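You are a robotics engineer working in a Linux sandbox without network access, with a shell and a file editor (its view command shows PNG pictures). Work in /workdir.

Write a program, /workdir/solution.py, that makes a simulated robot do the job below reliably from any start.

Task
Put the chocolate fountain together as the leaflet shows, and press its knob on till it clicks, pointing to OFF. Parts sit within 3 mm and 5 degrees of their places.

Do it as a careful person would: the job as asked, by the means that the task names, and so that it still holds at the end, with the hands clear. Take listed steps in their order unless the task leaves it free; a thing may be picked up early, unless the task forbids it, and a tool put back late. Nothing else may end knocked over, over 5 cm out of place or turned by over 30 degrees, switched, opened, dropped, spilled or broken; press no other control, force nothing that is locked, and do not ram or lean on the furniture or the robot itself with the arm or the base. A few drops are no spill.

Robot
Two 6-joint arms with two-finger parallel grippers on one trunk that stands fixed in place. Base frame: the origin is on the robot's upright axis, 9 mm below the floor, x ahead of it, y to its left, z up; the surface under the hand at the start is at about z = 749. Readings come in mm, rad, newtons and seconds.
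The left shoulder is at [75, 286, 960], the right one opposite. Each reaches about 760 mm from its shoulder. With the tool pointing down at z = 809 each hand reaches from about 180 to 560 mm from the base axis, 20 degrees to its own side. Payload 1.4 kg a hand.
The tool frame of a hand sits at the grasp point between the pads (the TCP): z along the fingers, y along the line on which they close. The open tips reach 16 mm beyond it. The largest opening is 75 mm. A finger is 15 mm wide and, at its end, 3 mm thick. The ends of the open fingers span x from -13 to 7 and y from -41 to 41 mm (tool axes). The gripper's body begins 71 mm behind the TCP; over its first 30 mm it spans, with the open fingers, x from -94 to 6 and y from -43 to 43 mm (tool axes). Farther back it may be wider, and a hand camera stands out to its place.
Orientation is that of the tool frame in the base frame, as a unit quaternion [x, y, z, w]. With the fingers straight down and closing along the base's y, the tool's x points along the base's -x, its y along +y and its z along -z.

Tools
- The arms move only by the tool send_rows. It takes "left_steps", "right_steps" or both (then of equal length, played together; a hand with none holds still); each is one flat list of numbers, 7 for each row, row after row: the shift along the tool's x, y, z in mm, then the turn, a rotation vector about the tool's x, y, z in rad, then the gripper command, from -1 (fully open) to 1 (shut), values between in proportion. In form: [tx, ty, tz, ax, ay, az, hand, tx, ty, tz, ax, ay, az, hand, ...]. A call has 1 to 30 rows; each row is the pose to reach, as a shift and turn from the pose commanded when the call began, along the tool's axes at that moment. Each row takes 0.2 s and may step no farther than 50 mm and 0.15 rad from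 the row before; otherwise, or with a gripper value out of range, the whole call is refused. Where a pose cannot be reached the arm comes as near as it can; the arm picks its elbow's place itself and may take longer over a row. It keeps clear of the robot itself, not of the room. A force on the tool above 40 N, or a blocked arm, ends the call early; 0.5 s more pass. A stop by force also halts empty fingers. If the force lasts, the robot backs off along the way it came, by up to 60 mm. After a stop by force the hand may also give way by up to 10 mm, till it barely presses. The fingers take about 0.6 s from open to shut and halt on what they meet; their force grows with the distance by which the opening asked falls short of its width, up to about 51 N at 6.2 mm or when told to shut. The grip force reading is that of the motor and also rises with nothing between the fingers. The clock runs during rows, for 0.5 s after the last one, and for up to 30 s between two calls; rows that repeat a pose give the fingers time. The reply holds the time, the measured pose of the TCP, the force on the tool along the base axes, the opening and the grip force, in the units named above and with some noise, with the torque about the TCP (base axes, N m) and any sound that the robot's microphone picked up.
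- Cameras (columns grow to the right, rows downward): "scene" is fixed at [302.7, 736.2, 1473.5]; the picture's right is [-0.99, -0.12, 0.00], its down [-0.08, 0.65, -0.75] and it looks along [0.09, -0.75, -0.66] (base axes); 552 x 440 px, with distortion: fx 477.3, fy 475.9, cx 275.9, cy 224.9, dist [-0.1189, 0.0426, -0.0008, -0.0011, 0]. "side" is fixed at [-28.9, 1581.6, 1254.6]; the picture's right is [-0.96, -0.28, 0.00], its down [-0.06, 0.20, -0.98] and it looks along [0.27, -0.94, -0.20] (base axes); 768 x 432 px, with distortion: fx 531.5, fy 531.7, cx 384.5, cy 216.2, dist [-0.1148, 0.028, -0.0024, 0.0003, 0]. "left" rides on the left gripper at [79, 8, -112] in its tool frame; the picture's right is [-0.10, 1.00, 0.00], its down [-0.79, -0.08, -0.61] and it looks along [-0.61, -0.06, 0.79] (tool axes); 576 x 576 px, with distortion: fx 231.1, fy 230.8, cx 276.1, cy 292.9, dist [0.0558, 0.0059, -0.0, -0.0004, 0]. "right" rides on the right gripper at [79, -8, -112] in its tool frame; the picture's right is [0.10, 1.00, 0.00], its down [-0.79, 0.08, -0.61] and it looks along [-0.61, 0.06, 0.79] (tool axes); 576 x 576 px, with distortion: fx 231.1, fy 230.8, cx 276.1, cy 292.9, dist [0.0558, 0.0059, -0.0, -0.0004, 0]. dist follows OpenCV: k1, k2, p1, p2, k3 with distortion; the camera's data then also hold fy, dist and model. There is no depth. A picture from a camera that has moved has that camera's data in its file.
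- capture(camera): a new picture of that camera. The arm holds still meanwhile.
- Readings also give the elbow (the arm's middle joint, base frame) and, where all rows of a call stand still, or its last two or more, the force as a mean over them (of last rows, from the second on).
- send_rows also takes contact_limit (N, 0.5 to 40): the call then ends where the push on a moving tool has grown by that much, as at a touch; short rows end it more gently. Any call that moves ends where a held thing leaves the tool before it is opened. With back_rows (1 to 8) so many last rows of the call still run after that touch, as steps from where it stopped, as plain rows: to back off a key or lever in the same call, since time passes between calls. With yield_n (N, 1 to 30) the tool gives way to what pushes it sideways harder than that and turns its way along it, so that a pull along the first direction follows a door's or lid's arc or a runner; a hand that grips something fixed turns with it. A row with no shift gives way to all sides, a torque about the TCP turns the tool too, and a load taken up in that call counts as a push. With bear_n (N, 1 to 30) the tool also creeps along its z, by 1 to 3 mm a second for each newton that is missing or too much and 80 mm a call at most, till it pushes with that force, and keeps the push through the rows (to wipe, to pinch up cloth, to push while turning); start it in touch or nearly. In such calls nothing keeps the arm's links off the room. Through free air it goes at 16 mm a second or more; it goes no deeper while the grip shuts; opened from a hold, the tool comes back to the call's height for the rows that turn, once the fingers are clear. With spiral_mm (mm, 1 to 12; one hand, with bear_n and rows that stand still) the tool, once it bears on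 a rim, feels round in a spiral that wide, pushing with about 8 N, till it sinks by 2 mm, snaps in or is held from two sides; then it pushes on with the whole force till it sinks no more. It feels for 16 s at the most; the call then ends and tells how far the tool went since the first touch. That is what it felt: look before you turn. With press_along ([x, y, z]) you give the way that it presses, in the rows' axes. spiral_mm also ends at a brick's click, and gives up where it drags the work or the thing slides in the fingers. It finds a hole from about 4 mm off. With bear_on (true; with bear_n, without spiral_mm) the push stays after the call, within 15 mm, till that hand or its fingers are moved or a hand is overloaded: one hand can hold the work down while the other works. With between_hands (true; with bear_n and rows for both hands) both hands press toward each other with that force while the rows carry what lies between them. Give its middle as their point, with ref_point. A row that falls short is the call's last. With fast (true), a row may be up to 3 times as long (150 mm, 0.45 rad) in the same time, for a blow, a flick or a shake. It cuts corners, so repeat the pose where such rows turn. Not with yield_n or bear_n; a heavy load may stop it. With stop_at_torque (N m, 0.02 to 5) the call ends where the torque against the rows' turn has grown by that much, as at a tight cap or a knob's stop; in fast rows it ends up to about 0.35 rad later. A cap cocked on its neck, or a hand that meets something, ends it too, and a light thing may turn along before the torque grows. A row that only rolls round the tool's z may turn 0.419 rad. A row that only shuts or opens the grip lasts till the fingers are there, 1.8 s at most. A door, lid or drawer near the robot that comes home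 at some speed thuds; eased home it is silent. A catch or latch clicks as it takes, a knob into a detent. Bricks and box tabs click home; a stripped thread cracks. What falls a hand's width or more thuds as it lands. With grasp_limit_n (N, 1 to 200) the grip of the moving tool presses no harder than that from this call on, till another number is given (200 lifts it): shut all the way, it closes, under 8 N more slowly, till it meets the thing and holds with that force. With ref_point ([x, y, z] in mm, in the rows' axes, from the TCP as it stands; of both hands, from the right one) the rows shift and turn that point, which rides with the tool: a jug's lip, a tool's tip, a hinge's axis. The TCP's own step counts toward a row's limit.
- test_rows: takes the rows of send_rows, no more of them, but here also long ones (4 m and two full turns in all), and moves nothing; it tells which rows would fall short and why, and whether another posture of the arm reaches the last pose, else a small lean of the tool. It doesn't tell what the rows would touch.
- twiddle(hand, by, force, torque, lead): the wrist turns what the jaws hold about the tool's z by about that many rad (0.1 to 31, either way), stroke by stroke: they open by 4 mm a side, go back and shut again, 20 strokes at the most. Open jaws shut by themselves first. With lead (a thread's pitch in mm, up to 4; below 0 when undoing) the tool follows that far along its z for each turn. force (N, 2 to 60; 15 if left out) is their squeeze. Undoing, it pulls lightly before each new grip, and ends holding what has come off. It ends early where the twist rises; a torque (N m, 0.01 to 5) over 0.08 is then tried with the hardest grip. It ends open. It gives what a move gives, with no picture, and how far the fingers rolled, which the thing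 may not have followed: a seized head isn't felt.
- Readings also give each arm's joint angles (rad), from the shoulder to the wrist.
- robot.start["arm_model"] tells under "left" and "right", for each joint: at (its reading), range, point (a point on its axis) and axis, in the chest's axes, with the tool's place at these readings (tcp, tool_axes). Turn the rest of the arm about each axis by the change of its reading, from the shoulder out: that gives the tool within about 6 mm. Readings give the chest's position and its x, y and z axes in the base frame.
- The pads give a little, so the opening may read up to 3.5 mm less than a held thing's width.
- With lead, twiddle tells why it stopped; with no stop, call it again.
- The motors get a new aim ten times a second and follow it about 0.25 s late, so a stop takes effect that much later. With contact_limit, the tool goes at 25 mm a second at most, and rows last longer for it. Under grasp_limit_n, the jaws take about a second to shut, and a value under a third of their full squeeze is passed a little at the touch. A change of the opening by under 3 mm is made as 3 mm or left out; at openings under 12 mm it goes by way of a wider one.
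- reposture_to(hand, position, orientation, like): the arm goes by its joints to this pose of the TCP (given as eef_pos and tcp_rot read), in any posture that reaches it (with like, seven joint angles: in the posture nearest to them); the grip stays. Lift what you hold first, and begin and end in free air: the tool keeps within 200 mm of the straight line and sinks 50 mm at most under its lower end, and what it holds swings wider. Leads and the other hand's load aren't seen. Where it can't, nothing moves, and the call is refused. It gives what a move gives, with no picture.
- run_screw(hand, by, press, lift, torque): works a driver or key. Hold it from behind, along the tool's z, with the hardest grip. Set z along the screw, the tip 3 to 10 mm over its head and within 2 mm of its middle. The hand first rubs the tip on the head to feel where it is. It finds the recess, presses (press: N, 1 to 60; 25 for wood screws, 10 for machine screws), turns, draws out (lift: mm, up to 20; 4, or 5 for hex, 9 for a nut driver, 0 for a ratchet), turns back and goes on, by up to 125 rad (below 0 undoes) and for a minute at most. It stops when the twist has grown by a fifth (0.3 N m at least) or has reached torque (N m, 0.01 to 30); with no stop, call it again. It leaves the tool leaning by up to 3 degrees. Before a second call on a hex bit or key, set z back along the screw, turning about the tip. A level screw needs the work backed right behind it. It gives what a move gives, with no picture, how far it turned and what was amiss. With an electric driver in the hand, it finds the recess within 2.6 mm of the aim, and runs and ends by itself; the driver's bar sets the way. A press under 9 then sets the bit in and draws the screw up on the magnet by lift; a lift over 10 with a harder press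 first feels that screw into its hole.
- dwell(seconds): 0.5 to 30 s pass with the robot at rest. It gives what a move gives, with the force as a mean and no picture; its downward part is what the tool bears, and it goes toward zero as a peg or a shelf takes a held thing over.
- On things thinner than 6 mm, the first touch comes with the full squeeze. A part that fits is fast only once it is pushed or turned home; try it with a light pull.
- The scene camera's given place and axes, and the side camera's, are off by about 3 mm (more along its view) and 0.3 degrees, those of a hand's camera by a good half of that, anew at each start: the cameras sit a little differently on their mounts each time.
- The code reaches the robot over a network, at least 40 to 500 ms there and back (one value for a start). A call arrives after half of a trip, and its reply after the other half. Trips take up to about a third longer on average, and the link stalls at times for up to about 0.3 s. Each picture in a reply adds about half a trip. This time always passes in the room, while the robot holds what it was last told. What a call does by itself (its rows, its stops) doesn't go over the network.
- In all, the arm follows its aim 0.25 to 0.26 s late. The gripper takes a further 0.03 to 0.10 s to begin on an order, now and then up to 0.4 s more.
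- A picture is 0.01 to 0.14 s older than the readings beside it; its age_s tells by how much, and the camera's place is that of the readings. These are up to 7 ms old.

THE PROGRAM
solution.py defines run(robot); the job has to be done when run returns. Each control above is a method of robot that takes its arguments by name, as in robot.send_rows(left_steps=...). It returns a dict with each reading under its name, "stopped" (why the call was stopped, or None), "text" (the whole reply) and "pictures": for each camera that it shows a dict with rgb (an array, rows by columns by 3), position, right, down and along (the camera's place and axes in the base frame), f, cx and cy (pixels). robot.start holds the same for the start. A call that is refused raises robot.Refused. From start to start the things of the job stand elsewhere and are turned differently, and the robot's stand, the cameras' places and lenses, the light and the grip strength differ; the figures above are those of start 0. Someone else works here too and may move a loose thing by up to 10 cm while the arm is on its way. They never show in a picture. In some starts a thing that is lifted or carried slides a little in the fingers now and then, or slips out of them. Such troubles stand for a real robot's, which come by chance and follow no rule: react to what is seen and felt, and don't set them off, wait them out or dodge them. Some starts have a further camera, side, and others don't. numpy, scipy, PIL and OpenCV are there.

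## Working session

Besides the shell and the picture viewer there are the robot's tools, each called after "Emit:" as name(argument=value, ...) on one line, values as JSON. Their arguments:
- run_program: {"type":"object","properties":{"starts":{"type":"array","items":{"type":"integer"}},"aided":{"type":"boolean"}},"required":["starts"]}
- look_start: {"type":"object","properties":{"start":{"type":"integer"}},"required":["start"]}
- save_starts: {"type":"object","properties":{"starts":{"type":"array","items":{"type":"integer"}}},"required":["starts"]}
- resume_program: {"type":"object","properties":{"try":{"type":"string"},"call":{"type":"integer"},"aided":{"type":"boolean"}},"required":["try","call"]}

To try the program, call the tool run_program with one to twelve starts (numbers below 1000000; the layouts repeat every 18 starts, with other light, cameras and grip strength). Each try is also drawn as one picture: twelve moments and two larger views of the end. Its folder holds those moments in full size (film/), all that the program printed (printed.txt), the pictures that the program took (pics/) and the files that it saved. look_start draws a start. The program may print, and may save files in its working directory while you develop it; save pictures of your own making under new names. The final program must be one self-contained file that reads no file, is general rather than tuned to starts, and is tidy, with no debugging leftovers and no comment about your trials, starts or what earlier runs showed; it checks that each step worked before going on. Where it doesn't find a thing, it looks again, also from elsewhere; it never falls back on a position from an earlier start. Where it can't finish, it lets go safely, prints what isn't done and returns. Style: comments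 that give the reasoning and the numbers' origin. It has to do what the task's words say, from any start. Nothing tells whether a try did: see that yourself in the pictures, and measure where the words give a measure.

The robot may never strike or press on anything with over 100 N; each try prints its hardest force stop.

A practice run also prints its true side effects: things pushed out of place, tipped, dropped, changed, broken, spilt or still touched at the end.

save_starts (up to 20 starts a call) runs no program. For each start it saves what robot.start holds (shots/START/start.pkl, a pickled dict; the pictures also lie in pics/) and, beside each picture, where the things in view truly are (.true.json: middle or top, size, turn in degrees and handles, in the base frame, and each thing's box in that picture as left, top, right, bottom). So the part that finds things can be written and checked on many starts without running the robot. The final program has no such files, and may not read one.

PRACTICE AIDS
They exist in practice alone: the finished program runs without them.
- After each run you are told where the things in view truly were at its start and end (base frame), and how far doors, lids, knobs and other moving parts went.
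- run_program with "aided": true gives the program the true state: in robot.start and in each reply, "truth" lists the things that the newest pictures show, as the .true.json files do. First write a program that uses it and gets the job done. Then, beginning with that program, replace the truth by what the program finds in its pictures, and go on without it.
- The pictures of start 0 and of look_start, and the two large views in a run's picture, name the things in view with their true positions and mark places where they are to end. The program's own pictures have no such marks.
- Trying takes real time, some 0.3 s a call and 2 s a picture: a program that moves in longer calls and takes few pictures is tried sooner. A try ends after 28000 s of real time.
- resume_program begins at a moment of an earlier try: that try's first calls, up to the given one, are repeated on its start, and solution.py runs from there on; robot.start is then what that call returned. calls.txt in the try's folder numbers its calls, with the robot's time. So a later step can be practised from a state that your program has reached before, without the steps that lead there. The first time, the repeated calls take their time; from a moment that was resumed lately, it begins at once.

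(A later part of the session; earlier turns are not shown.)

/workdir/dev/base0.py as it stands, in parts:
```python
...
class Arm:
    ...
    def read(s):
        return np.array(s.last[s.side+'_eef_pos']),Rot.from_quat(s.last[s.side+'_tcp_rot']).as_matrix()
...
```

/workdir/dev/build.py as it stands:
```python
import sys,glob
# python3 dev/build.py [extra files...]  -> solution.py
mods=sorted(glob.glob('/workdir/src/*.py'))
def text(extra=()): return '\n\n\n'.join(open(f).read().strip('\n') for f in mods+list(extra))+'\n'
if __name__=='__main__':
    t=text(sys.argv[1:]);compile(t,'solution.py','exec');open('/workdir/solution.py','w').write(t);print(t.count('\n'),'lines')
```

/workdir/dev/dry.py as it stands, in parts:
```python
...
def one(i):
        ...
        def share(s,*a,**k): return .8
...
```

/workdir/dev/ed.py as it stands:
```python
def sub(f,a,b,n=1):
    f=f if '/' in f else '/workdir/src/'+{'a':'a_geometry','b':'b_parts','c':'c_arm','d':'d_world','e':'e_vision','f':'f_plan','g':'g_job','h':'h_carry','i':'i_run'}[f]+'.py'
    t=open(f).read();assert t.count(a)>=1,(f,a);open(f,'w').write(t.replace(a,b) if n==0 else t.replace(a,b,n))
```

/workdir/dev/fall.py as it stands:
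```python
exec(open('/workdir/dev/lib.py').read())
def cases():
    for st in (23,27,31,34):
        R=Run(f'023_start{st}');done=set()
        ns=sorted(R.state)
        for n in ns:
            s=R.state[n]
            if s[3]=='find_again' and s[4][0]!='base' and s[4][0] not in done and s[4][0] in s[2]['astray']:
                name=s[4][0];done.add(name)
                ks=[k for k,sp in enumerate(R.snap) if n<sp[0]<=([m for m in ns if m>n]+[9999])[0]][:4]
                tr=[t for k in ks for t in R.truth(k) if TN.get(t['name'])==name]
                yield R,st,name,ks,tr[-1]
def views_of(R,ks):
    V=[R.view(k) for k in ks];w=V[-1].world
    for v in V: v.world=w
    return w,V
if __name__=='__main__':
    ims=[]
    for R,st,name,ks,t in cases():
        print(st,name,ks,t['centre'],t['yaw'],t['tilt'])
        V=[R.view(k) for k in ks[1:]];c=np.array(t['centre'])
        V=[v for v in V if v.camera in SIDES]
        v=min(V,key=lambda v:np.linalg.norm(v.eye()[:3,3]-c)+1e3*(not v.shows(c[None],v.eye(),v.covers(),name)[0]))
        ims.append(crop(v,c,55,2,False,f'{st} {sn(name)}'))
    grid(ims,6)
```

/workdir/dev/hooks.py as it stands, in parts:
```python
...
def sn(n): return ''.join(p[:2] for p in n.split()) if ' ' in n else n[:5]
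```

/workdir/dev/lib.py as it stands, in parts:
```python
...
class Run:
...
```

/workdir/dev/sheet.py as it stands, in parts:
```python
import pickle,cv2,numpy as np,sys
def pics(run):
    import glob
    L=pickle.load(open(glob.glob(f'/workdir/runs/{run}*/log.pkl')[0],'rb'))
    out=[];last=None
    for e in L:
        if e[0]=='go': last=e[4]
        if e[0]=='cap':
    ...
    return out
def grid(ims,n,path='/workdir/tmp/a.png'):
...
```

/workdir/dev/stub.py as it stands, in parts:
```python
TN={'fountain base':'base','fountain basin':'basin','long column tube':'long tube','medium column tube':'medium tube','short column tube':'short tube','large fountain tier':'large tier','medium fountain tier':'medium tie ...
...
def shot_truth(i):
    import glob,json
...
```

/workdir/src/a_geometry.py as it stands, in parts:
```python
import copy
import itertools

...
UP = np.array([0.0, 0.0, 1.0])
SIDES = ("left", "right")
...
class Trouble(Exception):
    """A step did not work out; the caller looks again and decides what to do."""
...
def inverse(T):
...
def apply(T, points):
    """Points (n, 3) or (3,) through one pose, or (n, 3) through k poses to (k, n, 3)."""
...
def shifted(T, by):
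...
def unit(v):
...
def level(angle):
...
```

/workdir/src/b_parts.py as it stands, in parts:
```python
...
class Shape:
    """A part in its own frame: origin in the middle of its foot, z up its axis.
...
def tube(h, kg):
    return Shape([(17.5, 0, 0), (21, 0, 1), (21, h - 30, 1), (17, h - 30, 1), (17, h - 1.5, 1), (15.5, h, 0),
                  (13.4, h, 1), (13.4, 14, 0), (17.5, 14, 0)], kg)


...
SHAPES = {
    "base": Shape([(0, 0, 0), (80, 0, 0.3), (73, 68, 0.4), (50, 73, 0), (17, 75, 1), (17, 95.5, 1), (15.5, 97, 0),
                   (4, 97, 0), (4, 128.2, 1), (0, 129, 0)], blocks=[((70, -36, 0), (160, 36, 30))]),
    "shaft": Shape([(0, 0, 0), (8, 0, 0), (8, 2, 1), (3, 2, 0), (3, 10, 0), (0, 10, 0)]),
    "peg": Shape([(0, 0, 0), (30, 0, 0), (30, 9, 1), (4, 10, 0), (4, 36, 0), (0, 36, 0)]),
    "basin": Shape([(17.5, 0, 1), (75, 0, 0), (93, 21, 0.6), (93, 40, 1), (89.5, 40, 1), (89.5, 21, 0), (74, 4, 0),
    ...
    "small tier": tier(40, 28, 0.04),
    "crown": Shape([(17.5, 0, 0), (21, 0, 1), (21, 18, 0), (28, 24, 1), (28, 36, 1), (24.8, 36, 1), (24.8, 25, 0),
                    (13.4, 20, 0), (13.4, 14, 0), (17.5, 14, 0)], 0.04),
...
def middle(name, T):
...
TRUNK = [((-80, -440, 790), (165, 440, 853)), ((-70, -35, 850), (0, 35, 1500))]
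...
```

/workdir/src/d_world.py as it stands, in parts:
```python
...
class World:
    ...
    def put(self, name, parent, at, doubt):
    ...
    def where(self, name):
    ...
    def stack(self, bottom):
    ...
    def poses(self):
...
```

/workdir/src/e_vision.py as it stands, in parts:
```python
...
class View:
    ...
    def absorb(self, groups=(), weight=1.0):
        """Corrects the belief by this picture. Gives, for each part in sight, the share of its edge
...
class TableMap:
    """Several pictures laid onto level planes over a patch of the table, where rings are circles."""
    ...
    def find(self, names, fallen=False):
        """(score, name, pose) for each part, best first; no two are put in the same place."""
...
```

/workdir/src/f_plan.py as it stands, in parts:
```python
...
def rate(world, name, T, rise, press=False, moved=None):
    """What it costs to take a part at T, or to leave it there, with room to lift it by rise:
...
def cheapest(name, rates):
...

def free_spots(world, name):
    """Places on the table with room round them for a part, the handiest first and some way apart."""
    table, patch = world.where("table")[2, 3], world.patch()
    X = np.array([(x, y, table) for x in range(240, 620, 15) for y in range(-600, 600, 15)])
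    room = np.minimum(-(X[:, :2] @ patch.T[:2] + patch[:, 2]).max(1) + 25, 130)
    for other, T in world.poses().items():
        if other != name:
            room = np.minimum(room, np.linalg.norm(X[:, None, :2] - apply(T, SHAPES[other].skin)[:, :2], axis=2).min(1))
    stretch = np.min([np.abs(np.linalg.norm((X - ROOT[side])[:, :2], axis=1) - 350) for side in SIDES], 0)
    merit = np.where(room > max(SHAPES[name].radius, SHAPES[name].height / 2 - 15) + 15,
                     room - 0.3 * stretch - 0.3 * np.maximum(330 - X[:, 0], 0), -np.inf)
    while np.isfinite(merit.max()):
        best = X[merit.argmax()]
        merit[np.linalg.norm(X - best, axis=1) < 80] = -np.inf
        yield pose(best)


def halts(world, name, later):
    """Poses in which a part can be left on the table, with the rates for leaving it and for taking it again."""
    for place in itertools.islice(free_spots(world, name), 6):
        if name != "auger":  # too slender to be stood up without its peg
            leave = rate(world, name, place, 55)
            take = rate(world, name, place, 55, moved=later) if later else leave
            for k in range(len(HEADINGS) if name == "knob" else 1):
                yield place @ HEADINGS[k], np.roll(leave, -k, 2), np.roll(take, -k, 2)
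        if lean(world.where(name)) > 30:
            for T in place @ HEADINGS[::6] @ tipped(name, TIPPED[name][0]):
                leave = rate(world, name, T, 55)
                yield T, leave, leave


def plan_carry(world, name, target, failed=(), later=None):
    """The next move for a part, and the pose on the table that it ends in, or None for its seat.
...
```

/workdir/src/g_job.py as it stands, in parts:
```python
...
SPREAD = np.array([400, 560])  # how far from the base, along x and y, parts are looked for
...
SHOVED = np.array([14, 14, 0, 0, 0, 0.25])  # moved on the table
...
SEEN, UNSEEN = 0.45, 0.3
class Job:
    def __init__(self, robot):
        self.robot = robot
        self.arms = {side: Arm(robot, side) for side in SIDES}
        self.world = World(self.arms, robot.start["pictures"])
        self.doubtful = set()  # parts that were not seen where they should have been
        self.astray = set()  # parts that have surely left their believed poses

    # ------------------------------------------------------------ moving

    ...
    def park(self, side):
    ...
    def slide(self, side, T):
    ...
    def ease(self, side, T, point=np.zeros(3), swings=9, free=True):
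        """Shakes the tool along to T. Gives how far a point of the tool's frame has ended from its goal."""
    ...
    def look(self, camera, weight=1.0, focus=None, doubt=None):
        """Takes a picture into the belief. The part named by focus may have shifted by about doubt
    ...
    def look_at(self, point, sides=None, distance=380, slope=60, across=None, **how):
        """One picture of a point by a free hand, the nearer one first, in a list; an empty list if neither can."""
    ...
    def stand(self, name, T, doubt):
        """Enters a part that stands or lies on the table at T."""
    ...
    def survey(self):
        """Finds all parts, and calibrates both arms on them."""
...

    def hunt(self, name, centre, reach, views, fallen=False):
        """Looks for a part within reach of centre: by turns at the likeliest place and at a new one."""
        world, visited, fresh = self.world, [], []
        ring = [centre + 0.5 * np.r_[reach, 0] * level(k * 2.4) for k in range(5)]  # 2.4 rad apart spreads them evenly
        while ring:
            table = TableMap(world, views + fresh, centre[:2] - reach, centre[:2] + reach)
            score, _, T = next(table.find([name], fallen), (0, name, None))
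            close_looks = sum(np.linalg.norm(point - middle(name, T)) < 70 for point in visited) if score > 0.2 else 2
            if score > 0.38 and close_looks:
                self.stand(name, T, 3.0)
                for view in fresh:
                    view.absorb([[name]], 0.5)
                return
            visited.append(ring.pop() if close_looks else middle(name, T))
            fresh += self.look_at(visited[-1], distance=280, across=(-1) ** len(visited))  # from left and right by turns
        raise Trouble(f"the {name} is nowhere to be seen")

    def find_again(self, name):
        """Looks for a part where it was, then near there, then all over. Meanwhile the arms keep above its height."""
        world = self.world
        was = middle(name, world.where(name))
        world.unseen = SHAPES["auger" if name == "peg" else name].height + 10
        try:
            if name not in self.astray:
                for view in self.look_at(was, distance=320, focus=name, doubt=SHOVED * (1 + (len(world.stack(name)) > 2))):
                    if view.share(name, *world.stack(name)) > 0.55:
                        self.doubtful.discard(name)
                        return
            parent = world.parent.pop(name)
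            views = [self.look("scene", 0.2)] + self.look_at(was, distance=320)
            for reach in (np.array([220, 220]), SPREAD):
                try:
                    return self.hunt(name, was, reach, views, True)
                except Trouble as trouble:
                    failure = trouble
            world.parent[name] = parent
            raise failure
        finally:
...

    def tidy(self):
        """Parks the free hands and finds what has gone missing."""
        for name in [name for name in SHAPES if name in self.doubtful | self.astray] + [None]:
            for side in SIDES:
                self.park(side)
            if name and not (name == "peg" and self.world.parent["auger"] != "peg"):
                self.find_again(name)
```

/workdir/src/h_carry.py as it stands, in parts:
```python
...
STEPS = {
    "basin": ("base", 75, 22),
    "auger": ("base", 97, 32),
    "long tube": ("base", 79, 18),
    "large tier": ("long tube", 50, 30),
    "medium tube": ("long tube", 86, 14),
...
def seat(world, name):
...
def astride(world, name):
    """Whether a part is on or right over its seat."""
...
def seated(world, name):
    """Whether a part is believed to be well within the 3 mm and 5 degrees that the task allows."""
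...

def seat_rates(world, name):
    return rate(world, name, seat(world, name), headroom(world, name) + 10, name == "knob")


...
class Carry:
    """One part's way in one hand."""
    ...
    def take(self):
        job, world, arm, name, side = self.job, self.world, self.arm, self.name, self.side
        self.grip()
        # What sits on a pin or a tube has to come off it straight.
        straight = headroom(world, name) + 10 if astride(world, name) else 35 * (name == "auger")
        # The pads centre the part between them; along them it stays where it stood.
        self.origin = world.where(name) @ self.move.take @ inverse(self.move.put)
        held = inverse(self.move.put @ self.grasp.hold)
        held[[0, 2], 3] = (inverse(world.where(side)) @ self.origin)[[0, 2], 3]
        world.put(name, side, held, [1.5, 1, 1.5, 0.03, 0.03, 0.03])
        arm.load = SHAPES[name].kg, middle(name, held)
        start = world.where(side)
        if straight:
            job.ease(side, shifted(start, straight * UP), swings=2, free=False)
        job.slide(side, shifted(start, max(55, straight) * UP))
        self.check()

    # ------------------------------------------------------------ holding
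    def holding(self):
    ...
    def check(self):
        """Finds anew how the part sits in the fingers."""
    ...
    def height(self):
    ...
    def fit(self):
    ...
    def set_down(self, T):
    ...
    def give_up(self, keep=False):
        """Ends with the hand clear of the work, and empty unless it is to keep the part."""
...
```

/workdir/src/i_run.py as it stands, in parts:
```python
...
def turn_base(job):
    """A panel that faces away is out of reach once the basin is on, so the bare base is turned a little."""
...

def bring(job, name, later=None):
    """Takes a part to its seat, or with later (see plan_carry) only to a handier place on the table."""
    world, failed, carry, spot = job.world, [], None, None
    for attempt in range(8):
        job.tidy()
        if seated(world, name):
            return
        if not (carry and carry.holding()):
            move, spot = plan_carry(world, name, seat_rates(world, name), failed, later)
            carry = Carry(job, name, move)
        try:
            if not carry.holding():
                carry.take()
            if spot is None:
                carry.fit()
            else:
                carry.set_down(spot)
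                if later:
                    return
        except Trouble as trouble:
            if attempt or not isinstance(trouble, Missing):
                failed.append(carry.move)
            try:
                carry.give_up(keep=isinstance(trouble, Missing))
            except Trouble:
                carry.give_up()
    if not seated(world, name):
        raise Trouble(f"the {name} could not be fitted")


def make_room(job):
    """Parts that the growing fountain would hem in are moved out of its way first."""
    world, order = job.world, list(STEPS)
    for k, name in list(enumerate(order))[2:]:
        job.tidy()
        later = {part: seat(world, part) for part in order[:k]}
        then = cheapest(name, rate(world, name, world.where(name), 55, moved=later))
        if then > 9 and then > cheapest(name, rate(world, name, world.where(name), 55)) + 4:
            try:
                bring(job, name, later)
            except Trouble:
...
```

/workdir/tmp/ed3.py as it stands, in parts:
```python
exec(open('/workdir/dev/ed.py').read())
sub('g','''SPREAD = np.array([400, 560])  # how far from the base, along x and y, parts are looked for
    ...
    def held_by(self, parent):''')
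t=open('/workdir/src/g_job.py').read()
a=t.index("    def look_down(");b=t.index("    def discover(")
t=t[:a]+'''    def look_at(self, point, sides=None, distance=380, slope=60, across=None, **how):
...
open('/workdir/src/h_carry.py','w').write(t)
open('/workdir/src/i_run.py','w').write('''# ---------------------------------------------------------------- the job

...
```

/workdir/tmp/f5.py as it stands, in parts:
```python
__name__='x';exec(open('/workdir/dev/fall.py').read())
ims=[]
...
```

View /workdir/tmp/a.png

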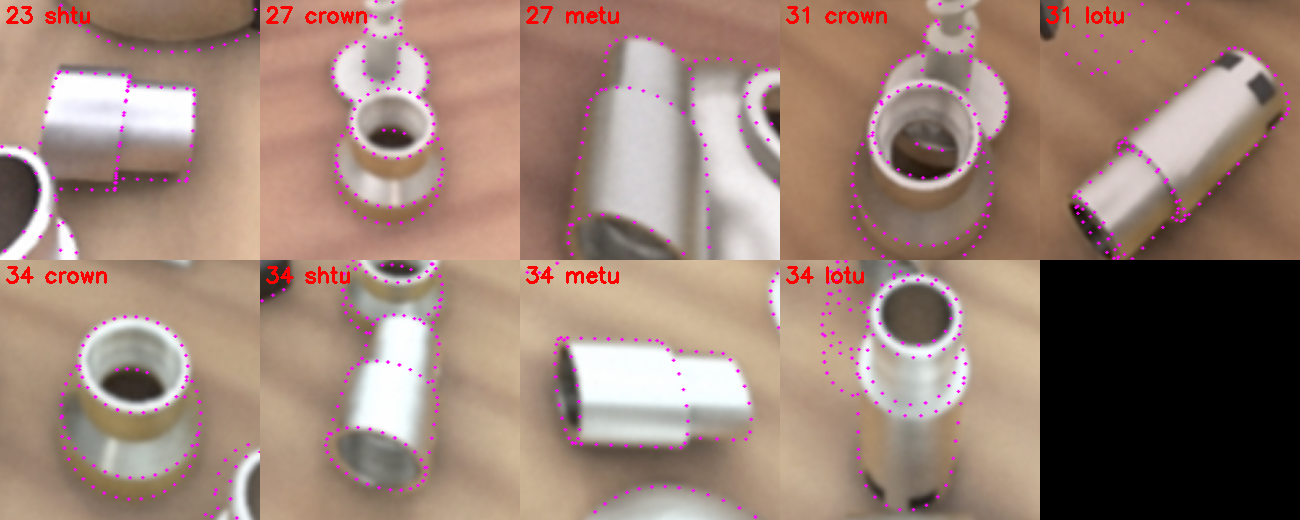

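```bash
cd /workdir && python3 - <<'E'
exec(open('/workdir/dev/ed.py').read())
sub('b','''Shape([(17.5, 0, 0), (21, 0, 1), (21, h - 30''','''Shape([(17.5, 0, 1), (21, 0, 1), (21, h - 30''')
sub('b','''"crown": Shape([(17.5, 0, 0),''','''"crown": Shape([(17.5, 0, 1),''')
E
python3 tmp/f1.py | cut -c1-16,40-; grep -l "slipped\|leaves\|left the" runs/0{17,18,21,22,23}*/printed.txt; for r in 021_start23 021_start28; do echo $r; grep -n -B6 -A3 "slipped\|\[call" runs/$r/printed.txt | sed -E 's/ +/ /g' | cut -c1-200 | head -50; done
```

```text
23 short tube    good 0.35 t 98 h   6 bad 0.33 t 98 d277 3s | good 0.37 t 98 h   6 bad 0.23 t180 d291 4s
23 medium tube   good 0.39 t 90 h  -2 bad 0.26 t180 d349 2s | good 0.43 t 90 h  -3 bad 0.26 t180 d349 2s
27 crown         good 0.57 t180 h -90 bad 0.35 t  0 d 16 2s | good 0.58 t180 h -90 bad 0.34 t  0 d 19 3s
27 short tube    good 0.35 t 90 h -47 bad 0.42 t 98 d292 3s | good 0.43 t 90 h -53 bad 0.42 t 98 d292 3s
27 medium tube   good 0.42 t 90 h   4 bad 0.34 t 90 d242 1s | good 0.45 t 90 h   5 bad 0.29 t 90 d243 2s
27 long tube     good 0.48 t 90 h  -7 bad 0.30 t 90 d262 1s | good 0.50 t 90 h  -7 bad 0.34 t 90 d224 2s
27 auger         good 0.58 t 90 h-148 bad 0.42 t 90 d304 1s | good 0.57 t 90 h-148 bad 0.42 t 90 d304 2s
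31 crown         good 0.48 t180 h -90 bad 0.46 t  0 d 12 2s | good 0.49 t180 h -90 bad 0.37 t  0 d 11 3s
31 short tube    good 0.46 t 90 h   8 bad 0.29 t 90 d189 2s | good 0.44 t 90 h   8 bad 0.22 t 90 d193 4s
31 medium tube   good 0.51 t 90 h  -8 bad 0.42 t 90 d242 1s | good 0.53 t 90 h  -8 bad 0.44 t 90 d242 2s
31 long tube     good 0.40 t 90 h 166 bad 0.43 t 90 d227 1s | good 0.48 t 90 h 166 bad 0.40 t 90 d265 2s
34 crown         good 0.54 t180 h -90 bad 0.42 t  0 d  7 1s | good 0.57 t180 h -90 bad 0.32 t 74 d  4 2s
34 short tube    good 0.00 t  0 h   0 bad 0.21 t  0 d  9 2s | good 0.33 t 90 h  14 bad 0.24 t180 d247 4s
34 medium tube   good 0.47 t 90 h -61 bad 0.18 t180 d 50 1s | good 0.49 t 90 h -60 bad 0.28 t 90 d171 2s
34 long tube     good 0.59 t  0 h   0 bad 0.37 t 90 d 67 1s | good 0.58 t  0 h   0 bad 0.32 t180 d  5 2s
runs/021_start28/printed.txt
runs/023_start23/printed.txt
021_start23
021_start28
167- 204 602s TAKE medium tier right p50 y45 w46 c1 cpu 103
168- 205 gap 75 -> 74.9
169- 207 610s look#65 right base:47/24 peg:50/33 meti:90/153 shtu:66/65 crown:71/93 |
170- 209 613s look#66 right peg:58/22 meti:79/175 shtu:72/56 crown:61/102 |
171- 210 619s ease right [-1. -0.9 -0.9] trim [ 0. 1. 2. -2. 2. -0.] F [-1.3 -0.1 -0.9]
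172- 211 gap 0 -> 44.9
173: [call 212 send_rows ['stopped in row 10 (right hand): the held thing left the tool; the commanded pose is now the measured one'] stopped in row 10 (right hand): the held thing left the tool; the 
174- !! Trouble the right arm was stopped: stopped in row 10 (right hand): the held thing left the tool; the commanded pose is now the measured one
175- 213 624s GIVE_UP medium tier right p50 y45 w46 c1 cpu 103
176- 215 gap 75 -> 75.0
--
327- 394 1092s look#116 right base:49/37 peg:67/60 crown:72/151 |
328- 396 1096s look#117 right peg:76/69 crown:75/181 |
329- 397 1102s ease right [-0.7 -0.6 -1.2] trim [ 0. 0. 3. -4. -0. 1.] F [-1.2 0. -0.9]
330- 398 gap 0 -> 54.8
331- 400 1106s look#118 right peg:55/65 crown:82/182 |
332- 400 1106s FIT crown right p45 y-142 w56 c1 cpu 130
333: [call 401 send_rows ['heard: thud', 'stopped in row 8 (right hand): the held thing left the tool; the commanded pose is now the measured one'] stopped in row 8 (right hand): the held thing left t
334- !! Trouble the right arm was stopped: stopped in row 8 (right hand): the held thing left the tool; the commanded pose is now the measured one
335- 402 1111s GIVE_UP crown right p45 y-142 w56 c1 cpu 130
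336- 404 gap 75 -> 75.0
```

```bash
cd /workdir && dev/lg 021_start28 215 236 190 | head -24; echo; dev/lg 021_start28 404 440 190 | head -24; echo; grep -B4 -A1 "left the tool; the commanded pose is now the measured one'\]" runs/023_start23/printed.txt | sed -E 's/ +/ /g' | cut -c1-150; python3 - <<'E'
exec(open('/workdir/dev/lib.py').read())
for d in('021_start28','023_start23'):
    R=Run(d)
    for e in R.log:
        if e[0]=='go' and e[4]['stopped'] and 'left the' in e[4]['stopped']:
            n=e[3];s=R.state[max(m for m in R.state if m<n)];name,side=s[4][:2]
            b=[t for m,c in R.caps.items() if m<n for t in c[2]['truth'] if TN.get(t['name'])==name][-1]
            a=[t for m,c in R.caps.items() if m>n for t in c[2]['truth'] if TN.get(t['name'])==name][:1]
            print(d,n,name,'tcp',e[4][side+'_eef_pos'],'before',b['centre'],'after',[(t['centre'],t['tilt']) for t in a])
E
```

```text
 215 gap 75 -> 75.0
 215 626s FIND_AGAIN medium tier cpu 103
 217 629s look#67 right base:48/33 peg:100/32 basin:77/62 shtu:68/52 crown:78/70
 find meti:0.69@449,-320
 219 632s look#68 right base:43/30 peg:94/36 basin:78/43 shtu:76/58 crown:77/80
 find meti:0.71@449,-320
 220 636s TAKE medium tier right p42 y53 w46 c2 cpu 105
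 221 gap 75 -> 75.0
 223 643s look#69 right base:47/26 peg:61/41 meti:95/151 shtu:71/63 crown:78/91
 225 646s look#70 right peg:69/44 meti:89/174 shtu:70/68 crown:72/102
 226 652s ease right [-0.5 0.4 -0.6] trim [0 1 1 -1 2 1] F [-2 -0.4 -0.6]
 227 gap 0 -> 44.7
 229 657s look#71 right meti:86/167 shtu:68/50 crown:65/99
 229 657s FIT medium tier right p42 y53 w46 c2 cpu 106
 231 669s ease right [-0.3 -0.2 -1.2] rel [-2 -0.4 100.8] lean 0.3 trim [0 2 -1 2 -1 1] F [4.3 2.5 1.8]
 233 672s look#72 right basin:98/51 lati:80/51 metu:74/88 meti:78/169 smti:85/55
 234 672s look#73 left basin:100/26 metu:80/60 meti:75/82
 235 678s ease right [0.2 -0.1 -2.2] rel [-1.7 -0.4 77.5] lean 0.5 trim [0 2 -1 2 -1 1] F [4.1 3.2 1.6]
 236 683s ease right [-0.5 0.2 -0.4] rel [-2 0 57] lean 0.2 trim [0 2 -1 2 -1 1] F [-0.7 -0.7 -1.3]

 404 gap 75 -> 75.0
 404 1113s FIND_AGAIN crown cpu 130
 406 1117s look#119 right base:55/55 peg:23/24 basin:40/126 lati:64/69 meti:14/25
 find crown:0.32@648,-93
 408 1120s look#120 right basin:70/61 lati:100/22
 find crown:0.37@653,-88
 410 1123s look#121 right basin:86/56
 find crown:0.33@654,-85
 412 1127s look#122 right base:76/72 basin:90/145 lati:80/73 meti:62/46 knob:64/42
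 find crown:0.32@657,-87
 415 1138s look#123 left base:27/25 basin:82/67 lati:69/44
 find crown:0.27@666,-84
 418 1150s look#124 right base:57/22 peg:87/42 basin:84/69 lati:64/21
 find crown:0.26@665,-85
 422 1160s look#125 left base:64/78 peg:79/23 basin:93/141 lati:68/84 meti:69/59 smti:81/21 knob:65/41
 find crown:0.23@667,-82
 426 1172s look#126 right basin:92/44
 !! Trouble the crown is nowhere to be seen

 53 165s look#17 left base:40/43 lotu:51/36 lati:75/24 metu:30/50 meti:18/21 crown:62/189 |
 54 172s ease left [ 0.3 1.9 -1.4] trim [ 2. 1. 1. 1. -0. 1.] F [ 0.6 0.7 -0.3]
 55 176s ease left [ 0.6 0.6 -1. ] trim [ 0. 2. 0. 2. -3. 1.] F [ 1.2 -0.2 -0.5]
 56 gap 0 -> 55.0
 [call 57 send_rows ['stopped in row 10 (left hand): the held thing left the tool; the commanded pose is now the measured one'] stopped in row 10 (lef
 !! Trouble the left arm was stopped: stopped in row 10 (left hand): the held thing left the tool; the commanded pose is now the measured one
--
 163 510s look#59 right base:65/101 auger:48/44 lotu:85/125 lati:65/41 metu:9/72 meti:82/110 shtu:11/108 | metu[-53. 2. 17.] shtu[-16. -2. 9.] crown[2
 165 513s look#60 right base:77/82 auger:48/42 lotu:76/142 metu:7/64 meti:85/122 shtu:10/125 | metu[-53. 2. 17.] shtu[-16. -2. 9.] crown[22. 7. -0.]
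 166 520s ease right [-1.6 0.8 -0.4] trim [ 0. -2. 7. -7. -2. -3.] F [-1. -0.2 -1.7]
 167 gap 0 -> 33.1
 [call 168 send_rows ['stopped in row 6 (right hand): the held thing left the tool; the commanded pose is now the measured one'] stopped in row 6 (rig
 !! Trouble the right arm was stopped: stopped in row 6 (right hand): the held thing left the tool; the commanded pose is now the measured one
021_start28 212 medium tier tcp [449.2, -317.6, 817.0] before [446.0, -315.0, 753.0] after [([447.0, -318.0, 753.0], 0)]
021_start28 401 crown tcp [527.6, -71.2, 973.2] before [543.0, -188.0, 807.0] after [([523.0, -6.0, 762.0], 74)]
023_start23 57 crown tcp [306.1, -92.1, 833.9] before [310.0, -91.0, 758.0] after [([292.0, -100.0, 758.0], 0)]
023_start23 168 long tube tcp [445.4, -327.8, 883.7] before [446.0, -327.0, 790.0] after [([446.0, -339.0, 790.0], 0)]
```

```bash
cd /workdir && python3 - <<'E'
__name__='x';exec(open('/workdir/dev/fall.py').read())
def hist(R,name,n0,n1):
    o=[];last=None;clock={e[3]:e[4].get('clock') for e in R.log if e[0]=='go'}
    for m,c in R.caps.items():
        if n0<m<n1:
            for t in c[2]['truth']:
                if TN.get(t['name'])==name and (last is None or np.abs(np.subtract(t['centre'],last)).max()>1): last=t['centre'];o.append(f"{clock[max(k for k in clock if k<m)]-clock[max(k for k in clock if k<=n0)]:.0f}s:{last[0]:.0f},{last[1]:.0f}")
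    return ' '.join(o)
print(hist(Run('021_start28'),'crown',401,999))
for R,st,name,ks,t in cases():
    n=R.snap[ks[0]][0]-1;print(st,name,hist(R,name,n,n+40))
E
```

```text
7s:523,-6
23 short tube 0s:455,-237
23 medium tube 0s:631,-288
27 crown 0s:631,-64
27 short tube 0s:364,-105
27 medium tube 0s:631,-167
27 long tube 0s:578,246
27 auger 0s:459,-90
31 crown 0s:581,-426
31 short tube 0s:447,-116
31 medium tube 0s:542,-350
31 long tube 0s:298,-281
34 crown 0s:591,-157
34 short tube 0s:527,-191
34 medium tube 0s:396,-288
34 long tube 0s:434,-250
```

```bash
cd /workdir
cat > tmp/lay2.py <<'E'
exec(open('/workdir/dev/lib.py').read())
ims=[]
for i in map(int,sys.argv[1:]):
    W=shot_truth(i);im=np.full((450,700,3),255,np.uint8);P=lambda X:np.c_[350-X[:,1]/2,440-X[:,0]/2].astype(np.int32)
    cv2.polylines(im,[P(np.array([(0,435),(160,435),(160,-435),(0,-435)]))],True,(0,0,0))
    for n,T in W.items():
        cv2.polylines(im,[cv2.convexHull(P(apply(T,SHAPES[n].skin)))],True,(255,0,0));cv2.putText(im,sn(n),tuple(P(T[None,:3,3])[0]-[15,-3]),0,.4,(0,0,200))
    cv2.putText(im,f"{i} table {W['base'][2,3]}",(5,20),0,.6,(0,0,0));ims.append(im)
grid(ims,2)
E
python3 tmp/lay2.py 4 43 25 97; cat dev/dry.py
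```

```text
exec(open('/workdir/dev/lib.py').read())
# kinematic dry run with a perfect arm and no pictures: python3 dev/dry.py [starts]
import io,contextlib,collections
def send(s,aims,**k):
    aims=np.array(aims);s.robot.t+=len(aims)*.2+.8;s.aim=aims[-1];q=s.aim.copy()
    for _ in range(3): q=q+s.aim-s.resting(q)
    s.q=np.clip(q,Q_LOW,Q_HIGH);s.gap=max((1-s.grip)*37.5,s.robot.width)
    if np.abs(s.push).max()>.03: s.clicks+=1
Arm.send=send
def one(i):
    st=pickle.load(open(f'/workdir/shots/{i}/start.pkl','rb'));R=FakeRobot(st);R.t=0;R.width=0;job=Job(R);w=job.world;W=shot_truth(i);out=[];t=time.time()
    w.x[w.slot['table']][2]=W['base'][2,3]-740
    for s in SIDES: w.x[w.slot[s+' root']][4]=-.016
    class V:
        def share(s,*a,**k): return .8
    def look(cam,*a,**k):
        v=V();v.seen=collections.defaultdict(lambda:(.8,100),{n:(.8,100) for n in w.parts()});v.absorb=lambda *a,**k:v.seen;v.camera=cam;return v
    def discover(views,names,*a,**k):
        for n in names: job.stand(n,W[n],1)
    job.find_again=lambda n:(job.astray.discard(n),job.doubtful.discard(n))
    job.look=look;job.discover=discover
    ci=Carry.__init__
    def init(s,job,name,m): ci(s,job,name,m);R.width=m.grasp.width;out.append(f'{sn(name)}:{m.side[0]}{m.grasp.pitch}'+(f'w{m.grasp.width}y{np.degrees(heading(m.put[:,0])):.0f}' if name=='knob' else '')+f'/{m.cost:.0f}')
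    Carry.__init__=init
    def tr(s,*a):
        f=sys._getframe(1);x=''
        if f.f_code.co_name=='route':
            L=f.f_locals;x=f" {sys._getframe(3).f_code.co_name} {L['spare']}";fr=freeze(job);pickle.dump(((fr[0],fr[1],{}),L['self'].side,L['ends']),open(f'/workdir/tmp/dry{i}.pkl','wb'))
        out.append('!'+a[0].replace('the ','').replace(' hand has no free','').replace('there is ','')+x+'!')
    Trouble.__init__=tr
    with contextlib.redirect_stdout(io.StringIO()):
        try:
            J=globals()['Job'];globals()['Job']=lambda r:job;run(R)
        except Trouble as e: out.append('FAILED at '+'/'.join(f'{f.name}:{f.lineno}' for f in traceback.extract_tb(e.__traceback__)[1:]))
        except Exception: out.append(traceback.format_exc())
    keep=[o for k,o in enumerate(out) if any(p[0] in '!FT' for p in out[k:k+2]) or o[:4] in('knob','base') or o[-3:-2]=='/' and int(o[-2:])>12 or sum(p[:4]==o[:4] for p in out)>1]
    return f"{i} {' '.join(keep)} {R.t:.0f}s cpu {time.time()-t:.0f}"
if __name__=='__main__':
    from multiprocessing import Pool
    with Pool(2,maxtasksperchild=1) as p:
        for r in p.imap(one,[int(a) for a in sys.argv[1:]] or LAYOUTS): print(r,flush=True)
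```

View /workdir/tmp/a.png

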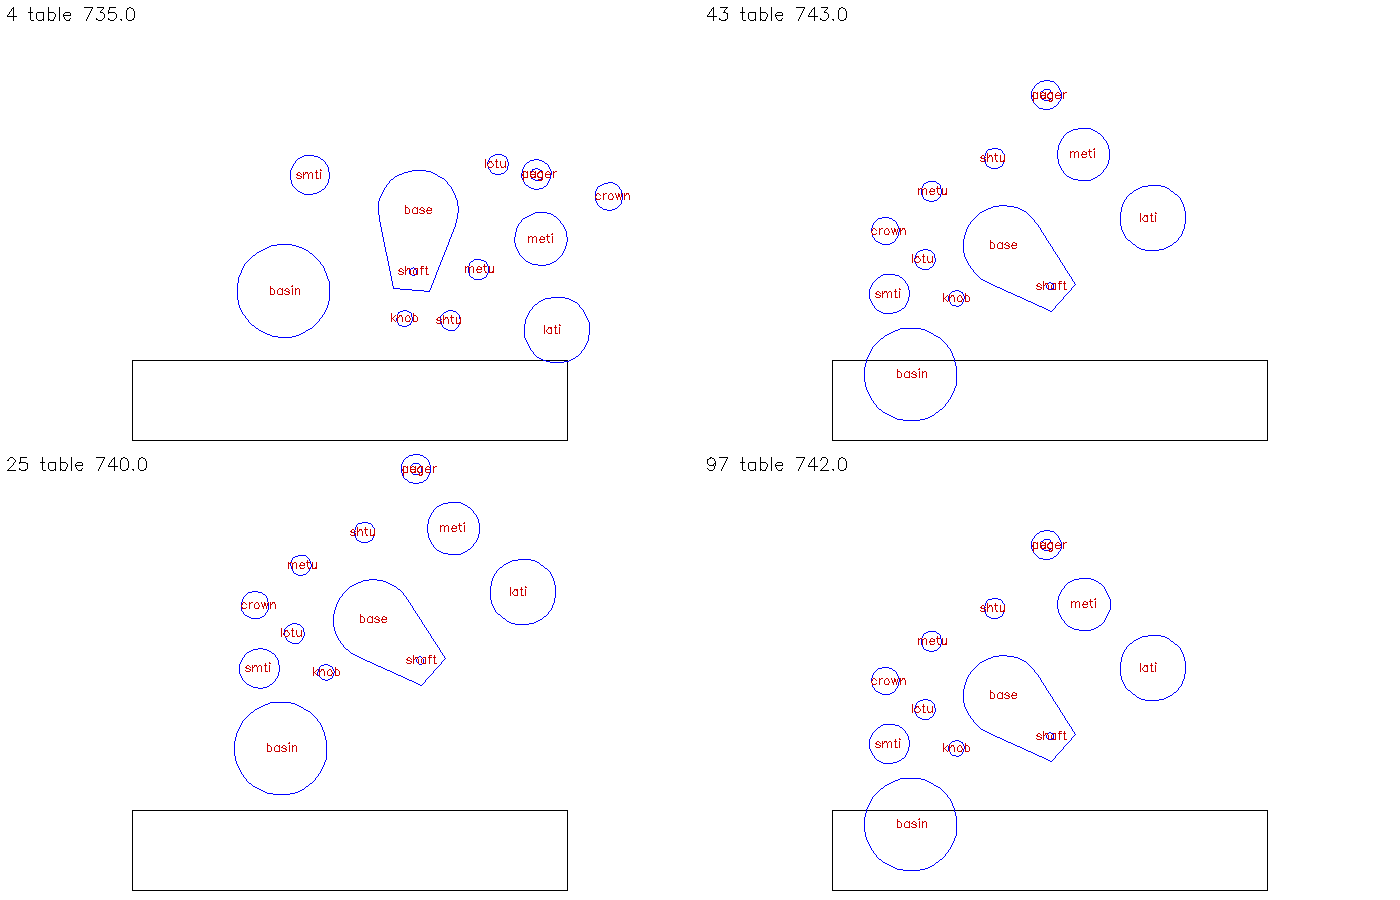

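```bash
cd /workdir && python3 - <<'E'
exec(open('/workdir/dev/ed.py').read())
t=open('src/g_job.py').read()
a=t.index('    def hunt(self');b=t.index('    def tidy(self')
t=t[:a]+'''    def hunt(self, name, centre, reach, views, fallen=False):
        """Looks for a part ever farther round centre: by turns at the likeliest place and at a new one.
        The more of the table has been seen, the poorer a match will do."""
        visited, fresh = [], []
        for k in range(13):
            extent = np.minimum(reach + 45 * k, SPREAD)
            table = TableMap(self.world, views + fresh, centre[:2] - extent, centre[:2] + extent)
            score, _, T = next(table.find([name], fallen), (0, name, None))
            unchecked = score > 0.2 and all(np.linalg.norm(point - middle(name, T)) > 70 for point in visited)
            if score > 0.43 - 0.011 * k and not unchecked:
                self.stand(name, T, 3.0)
                for view in fresh:
                    view.absorb([[name]], 0.5)
                return
            # Steps of 2.4 rad spread the new places evenly.
            visited.append(middle(name, T) if unchecked else centre + 0.5 * np.r_[extent, 0] * level(2.4 * k))
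            fresh += self.look_at(visited[-1], distance=260, across=(-1) ** k)  # from left and right by turns
        raise Trouble(f"the {name} is nowhere to be seen")

    def find_again(self, name):
        """Looks for a part where it was, then round about. Meanwhile the arms keep above its height."""
        world = self.world
        was, parent = middle(name, world.where(name)), world.parent[name]
        world.unseen = SHAPES["auger" if name == "peg" else name].height + 10
        try:
            if name not in self.astray:
                for view in self.look_at(was, distance=320, focus=name, doubt=SHOVED * (1 + (len(world.stack(name)) > 2))):
                    if view.share(name, *world.stack(name)) > 0.55:
                        self.doubtful.discard(name)
                        return
            del world.parent[name]
            self.hunt(name, was, 220, [self.look("scene", 0.2)] + self.look_at(was, distance=320), True)
        finally:
            world.parent.setdefault(name, parent)
            world.unseen = 0.0

'''+t[b:]
open('src/g_job.py','w').write(t)

sub('h','''def seat_rates(world, name):''','''def way_out(world, name):
    """The least level shift that brings a part on the table out from under the robot's plate or the basin."""
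    skin, (front, half_width, _) = apply(world.where(name), SHAPES[name].skin), TRUNK[0][1]
    out = np.max(front + 6 - skin[np.abs(skin[:, 1]) < half_width + 6, 0], initial=0) * level(0)
    if world.parent["basin"] == "base" and not astride(world, name):
        away = (skin - world.where("basin")[:3, 3]) * [1, 1, 0]
        out += max(SHAPES["basin"].radius + 6 - np.linalg.norm(away, axis=1).min(), 0) * unit(away.mean(0))
    return out


def seat_rates(world, name):''')
sub('h','''        self.origin = world.where(name) @ self.move.take @ inverse(self.move.put)
        held = inverse(self.move.put @ self.grasp.hold)
        held[[0, 2], 3] = (inverse(world.where(side)) @ self.origin)[[0, 2], 3]
        world.put(name, side, held, [1.5, 1, 1.5, 0.03, 0.03, 0.03])
        arm.load = SHAPES[name].kg, middle(name, held)
        start = world.where(side)
        if straight:
            job.ease(side, shifted(start, straight * UP), swings=2, free=False)
        job.slide(side, shifted(start, max(55, straight) * UP))
        self.check()
''','''        start, out = world.where(side), way_out(world, name)
        self.origin = shifted(world.where(name), out) @ self.move.take @ inverse(self.move.put)
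        held = inverse(self.move.put @ self.grasp.hold)
        held[[0, 2], 3] = (inverse(start) @ world.where(name))[[0, 2], 3]
        world.put(name, side, held, [1.5, 1, 1.5, 0.03, 0.03, 0.03])
        arm.load = SHAPES[name].kg, middle(name, held)
        if straight or out.any():
            job.ease(side, shifted(start, straight * UP if straight else out + 2 * UP), swings=2, free=False)
        job.slide(side, shifted(start, out + max(55, straight) * UP))
        self.check()
''')
sub('f','''def free_spots(world, name):''','''def free_spots(world, name, later):''')
sub('f','''    for other, T in world.poses().items():
        if other != name:
            room = np.minimum(room, np.linalg''','''    for other, T in [*world.poses().items(), *(later or {}).items()]:
        if other != name:
            room = np.minimum(room, np.linalg''')
sub('f','''free_spots(world, name), 6)''','''free_spots(world, name, later), 6)''')

t=open('src/i_run.py').read()
a=t.index('def bring(job')
t=t[:a]+'''def bring(job, name, later=None):
    """Takes a part to its seat, or with later (see plan_carry) only to a handier place on the table."""
    world, failed, spot = job.world, [], None
    for attempt in range(9):
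        job.tidy()
        if seated(world, name):
            return
        if world.parent[name] not in SIDES:
            move, spot = plan_carry(world, name, seat_rates(world, name), failed, later)
            job.carry = Carry(job, name, move)
        try:
            if world.parent[name] not in SIDES:
                job.carry.take()
            if spot is None:
                job.carry.fit()
            else:
                job.carry.set_down(spot)
                if later:
                    return
        except Trouble as trouble:
            if attempt or not isinstance(trouble, Missing):
                failed.append(job.carry.move)
            try:
                job.carry.give_up(keep=isinstance(trouble, Missing))
            except Trouble:
                job.carry.give_up()
    if not seated(world, name):
        raise Trouble(f"the {name} could not be fitted")


def make_room(job):
    """Parts are moved out of the way first where the basin has to be drawn past them, or where the growing
    fountain would hem them in."""
    world, order = job.world, list(STEPS)
    for k, name in list(enumerate(order))[2:]:
        job.tidy()
        at, out, later = world.where(name), way_out(world, "basin"), {part: seat(world, part) for part in order[:k]}
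        drawn = shifted(world.where("basin"), out)
        if out.any() and np.linalg.norm((drawn - at)[:2, 3]) < SHAPES["basin"].radius + SHAPES[name].radius + 25:
            later = {"basin": drawn}
        else:
            then = cheapest(name, rate(world, name, at, 55, moved=later))
            if then <= 9 or then <= cheapest(name, rate(world, name, at, 55)) + 4:
                continue
        with contextlib.suppress(Trouble):  # it may still be got at in its turn
            bring(job, name, later)


def inspect(job):
    """Looks at the whole fountain from both sides, and gives the parts that are not seen in their places."""
    world = job.world
    views = [view for side in SIDES for view in job.look_at(apply(world.where("base"), (30, 0, 150)), [side], 330, 35)]
    return [name for name in STEPS
            if not seated(world, name) or np.fmax.reduce([view.share(name) for view in views] + [np.nan]) < UNSEEN]


def run(robot):
    job, undone = Job(robot), list(STEPS)
    try:
        job.survey()
        turn_base(job)
        make_room(job)
        while undone:
            bring(job, undone[0])
            undone.pop(0)
        undone = inspect(job)
    except Trouble as trouble:
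        print(f"Stopping: {trouble}.")
        if job.carry and job.carry.holding():
            with contextlib.suppress(Trouble):
                job.carry.give_up()
    for side in SIDES:
        with contextlib.suppress(Trouble):
            job.park(side)
    print(f"Not fitted: {', '.join(undone)}." if undone else "The fountain is put together, with its knob at OFF.")
'''
open('src/i_run.py','w').write(t)
sub('a','import copy\n','import contextlib\nimport copy\n')
sub('g','''        self.astray = set()  # parts that have surely left their believed poses
''','''        self.astray = set()  # parts that have surely left their believed poses
        self.carry = None  # the latest Carry
''')
E
sed -i 's/Job=/Job=/; s/    keep=\[o for/    out+=["F:"+l for l in buf.getvalue().split("\\n") if l.startswith(("Stopping","Not fit"))]\n    keep=[o for/; s/redirect_stdout(io.StringIO()):/redirect_stdout(io.StringIO()) as buf:/' dev/dry.py; time python3 dev/dry.py 4 43 10 12 5 0
```

```text
4 knob:r0w12y0/3 knob:l-25w32y-150/6 861s cpu 27
43 lotu:r50/1 smti:l30/3 knob:r20w12y0/2 lotu:r70/3 smti:l50/4 knob:r-25w32y-120/9 971s cpu 37
10 shtu:r25/2 shtu:r50/2 knob:r-5w12y0/6 knob:r-15w32y120/8 903s cpu 33
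12 knob:r20w12y180/5 knob:r-15w32y135/6 858s cpu 25
5 base:r25/1 knob:r-30w32y105/13 854s cpu 25
0 lotu:l10/3 lotu:l70/3 knob:r0w12y0/2 knob:r-25w32y112/8 899s cpu 33
real	1m35.134s
user	2m54.515s
sys	0m2.915s
```

```bash
cd /workdir && python3 dev/build.py dev/hooks.py dev/stub.py dev/trace.py && cat dev/sum
```

```text
2069 lines
#!/bin/bash
# dev/sum RUNGLOB: troubles and ends
for d in /workdir/runs/$1; do echo "== $(basename $d) $(grep '^END' $d/printed.txt | cut -c1-26)"; grep -E '!!|\*\*|\[call|FIND_AGAIN|ASSEMBLE|Error|not done' $d/printed.txt | sed -E 's/.*ASSEMBLE (..)[a-z]* ?(..)?[a-z]* cpu.*/@\1\2/; s/ +/ /g; s/ cpu.*//; s/Trouble //; s/the //g; s/ is not where it was/ missing/; s/send_rows //' | cut -c1-${2:-110} | awk '/^@/{p=$0;next}{if(p){printf "%s",p;p=""};printf "%s;",$0}END{print " " p}'; done
```

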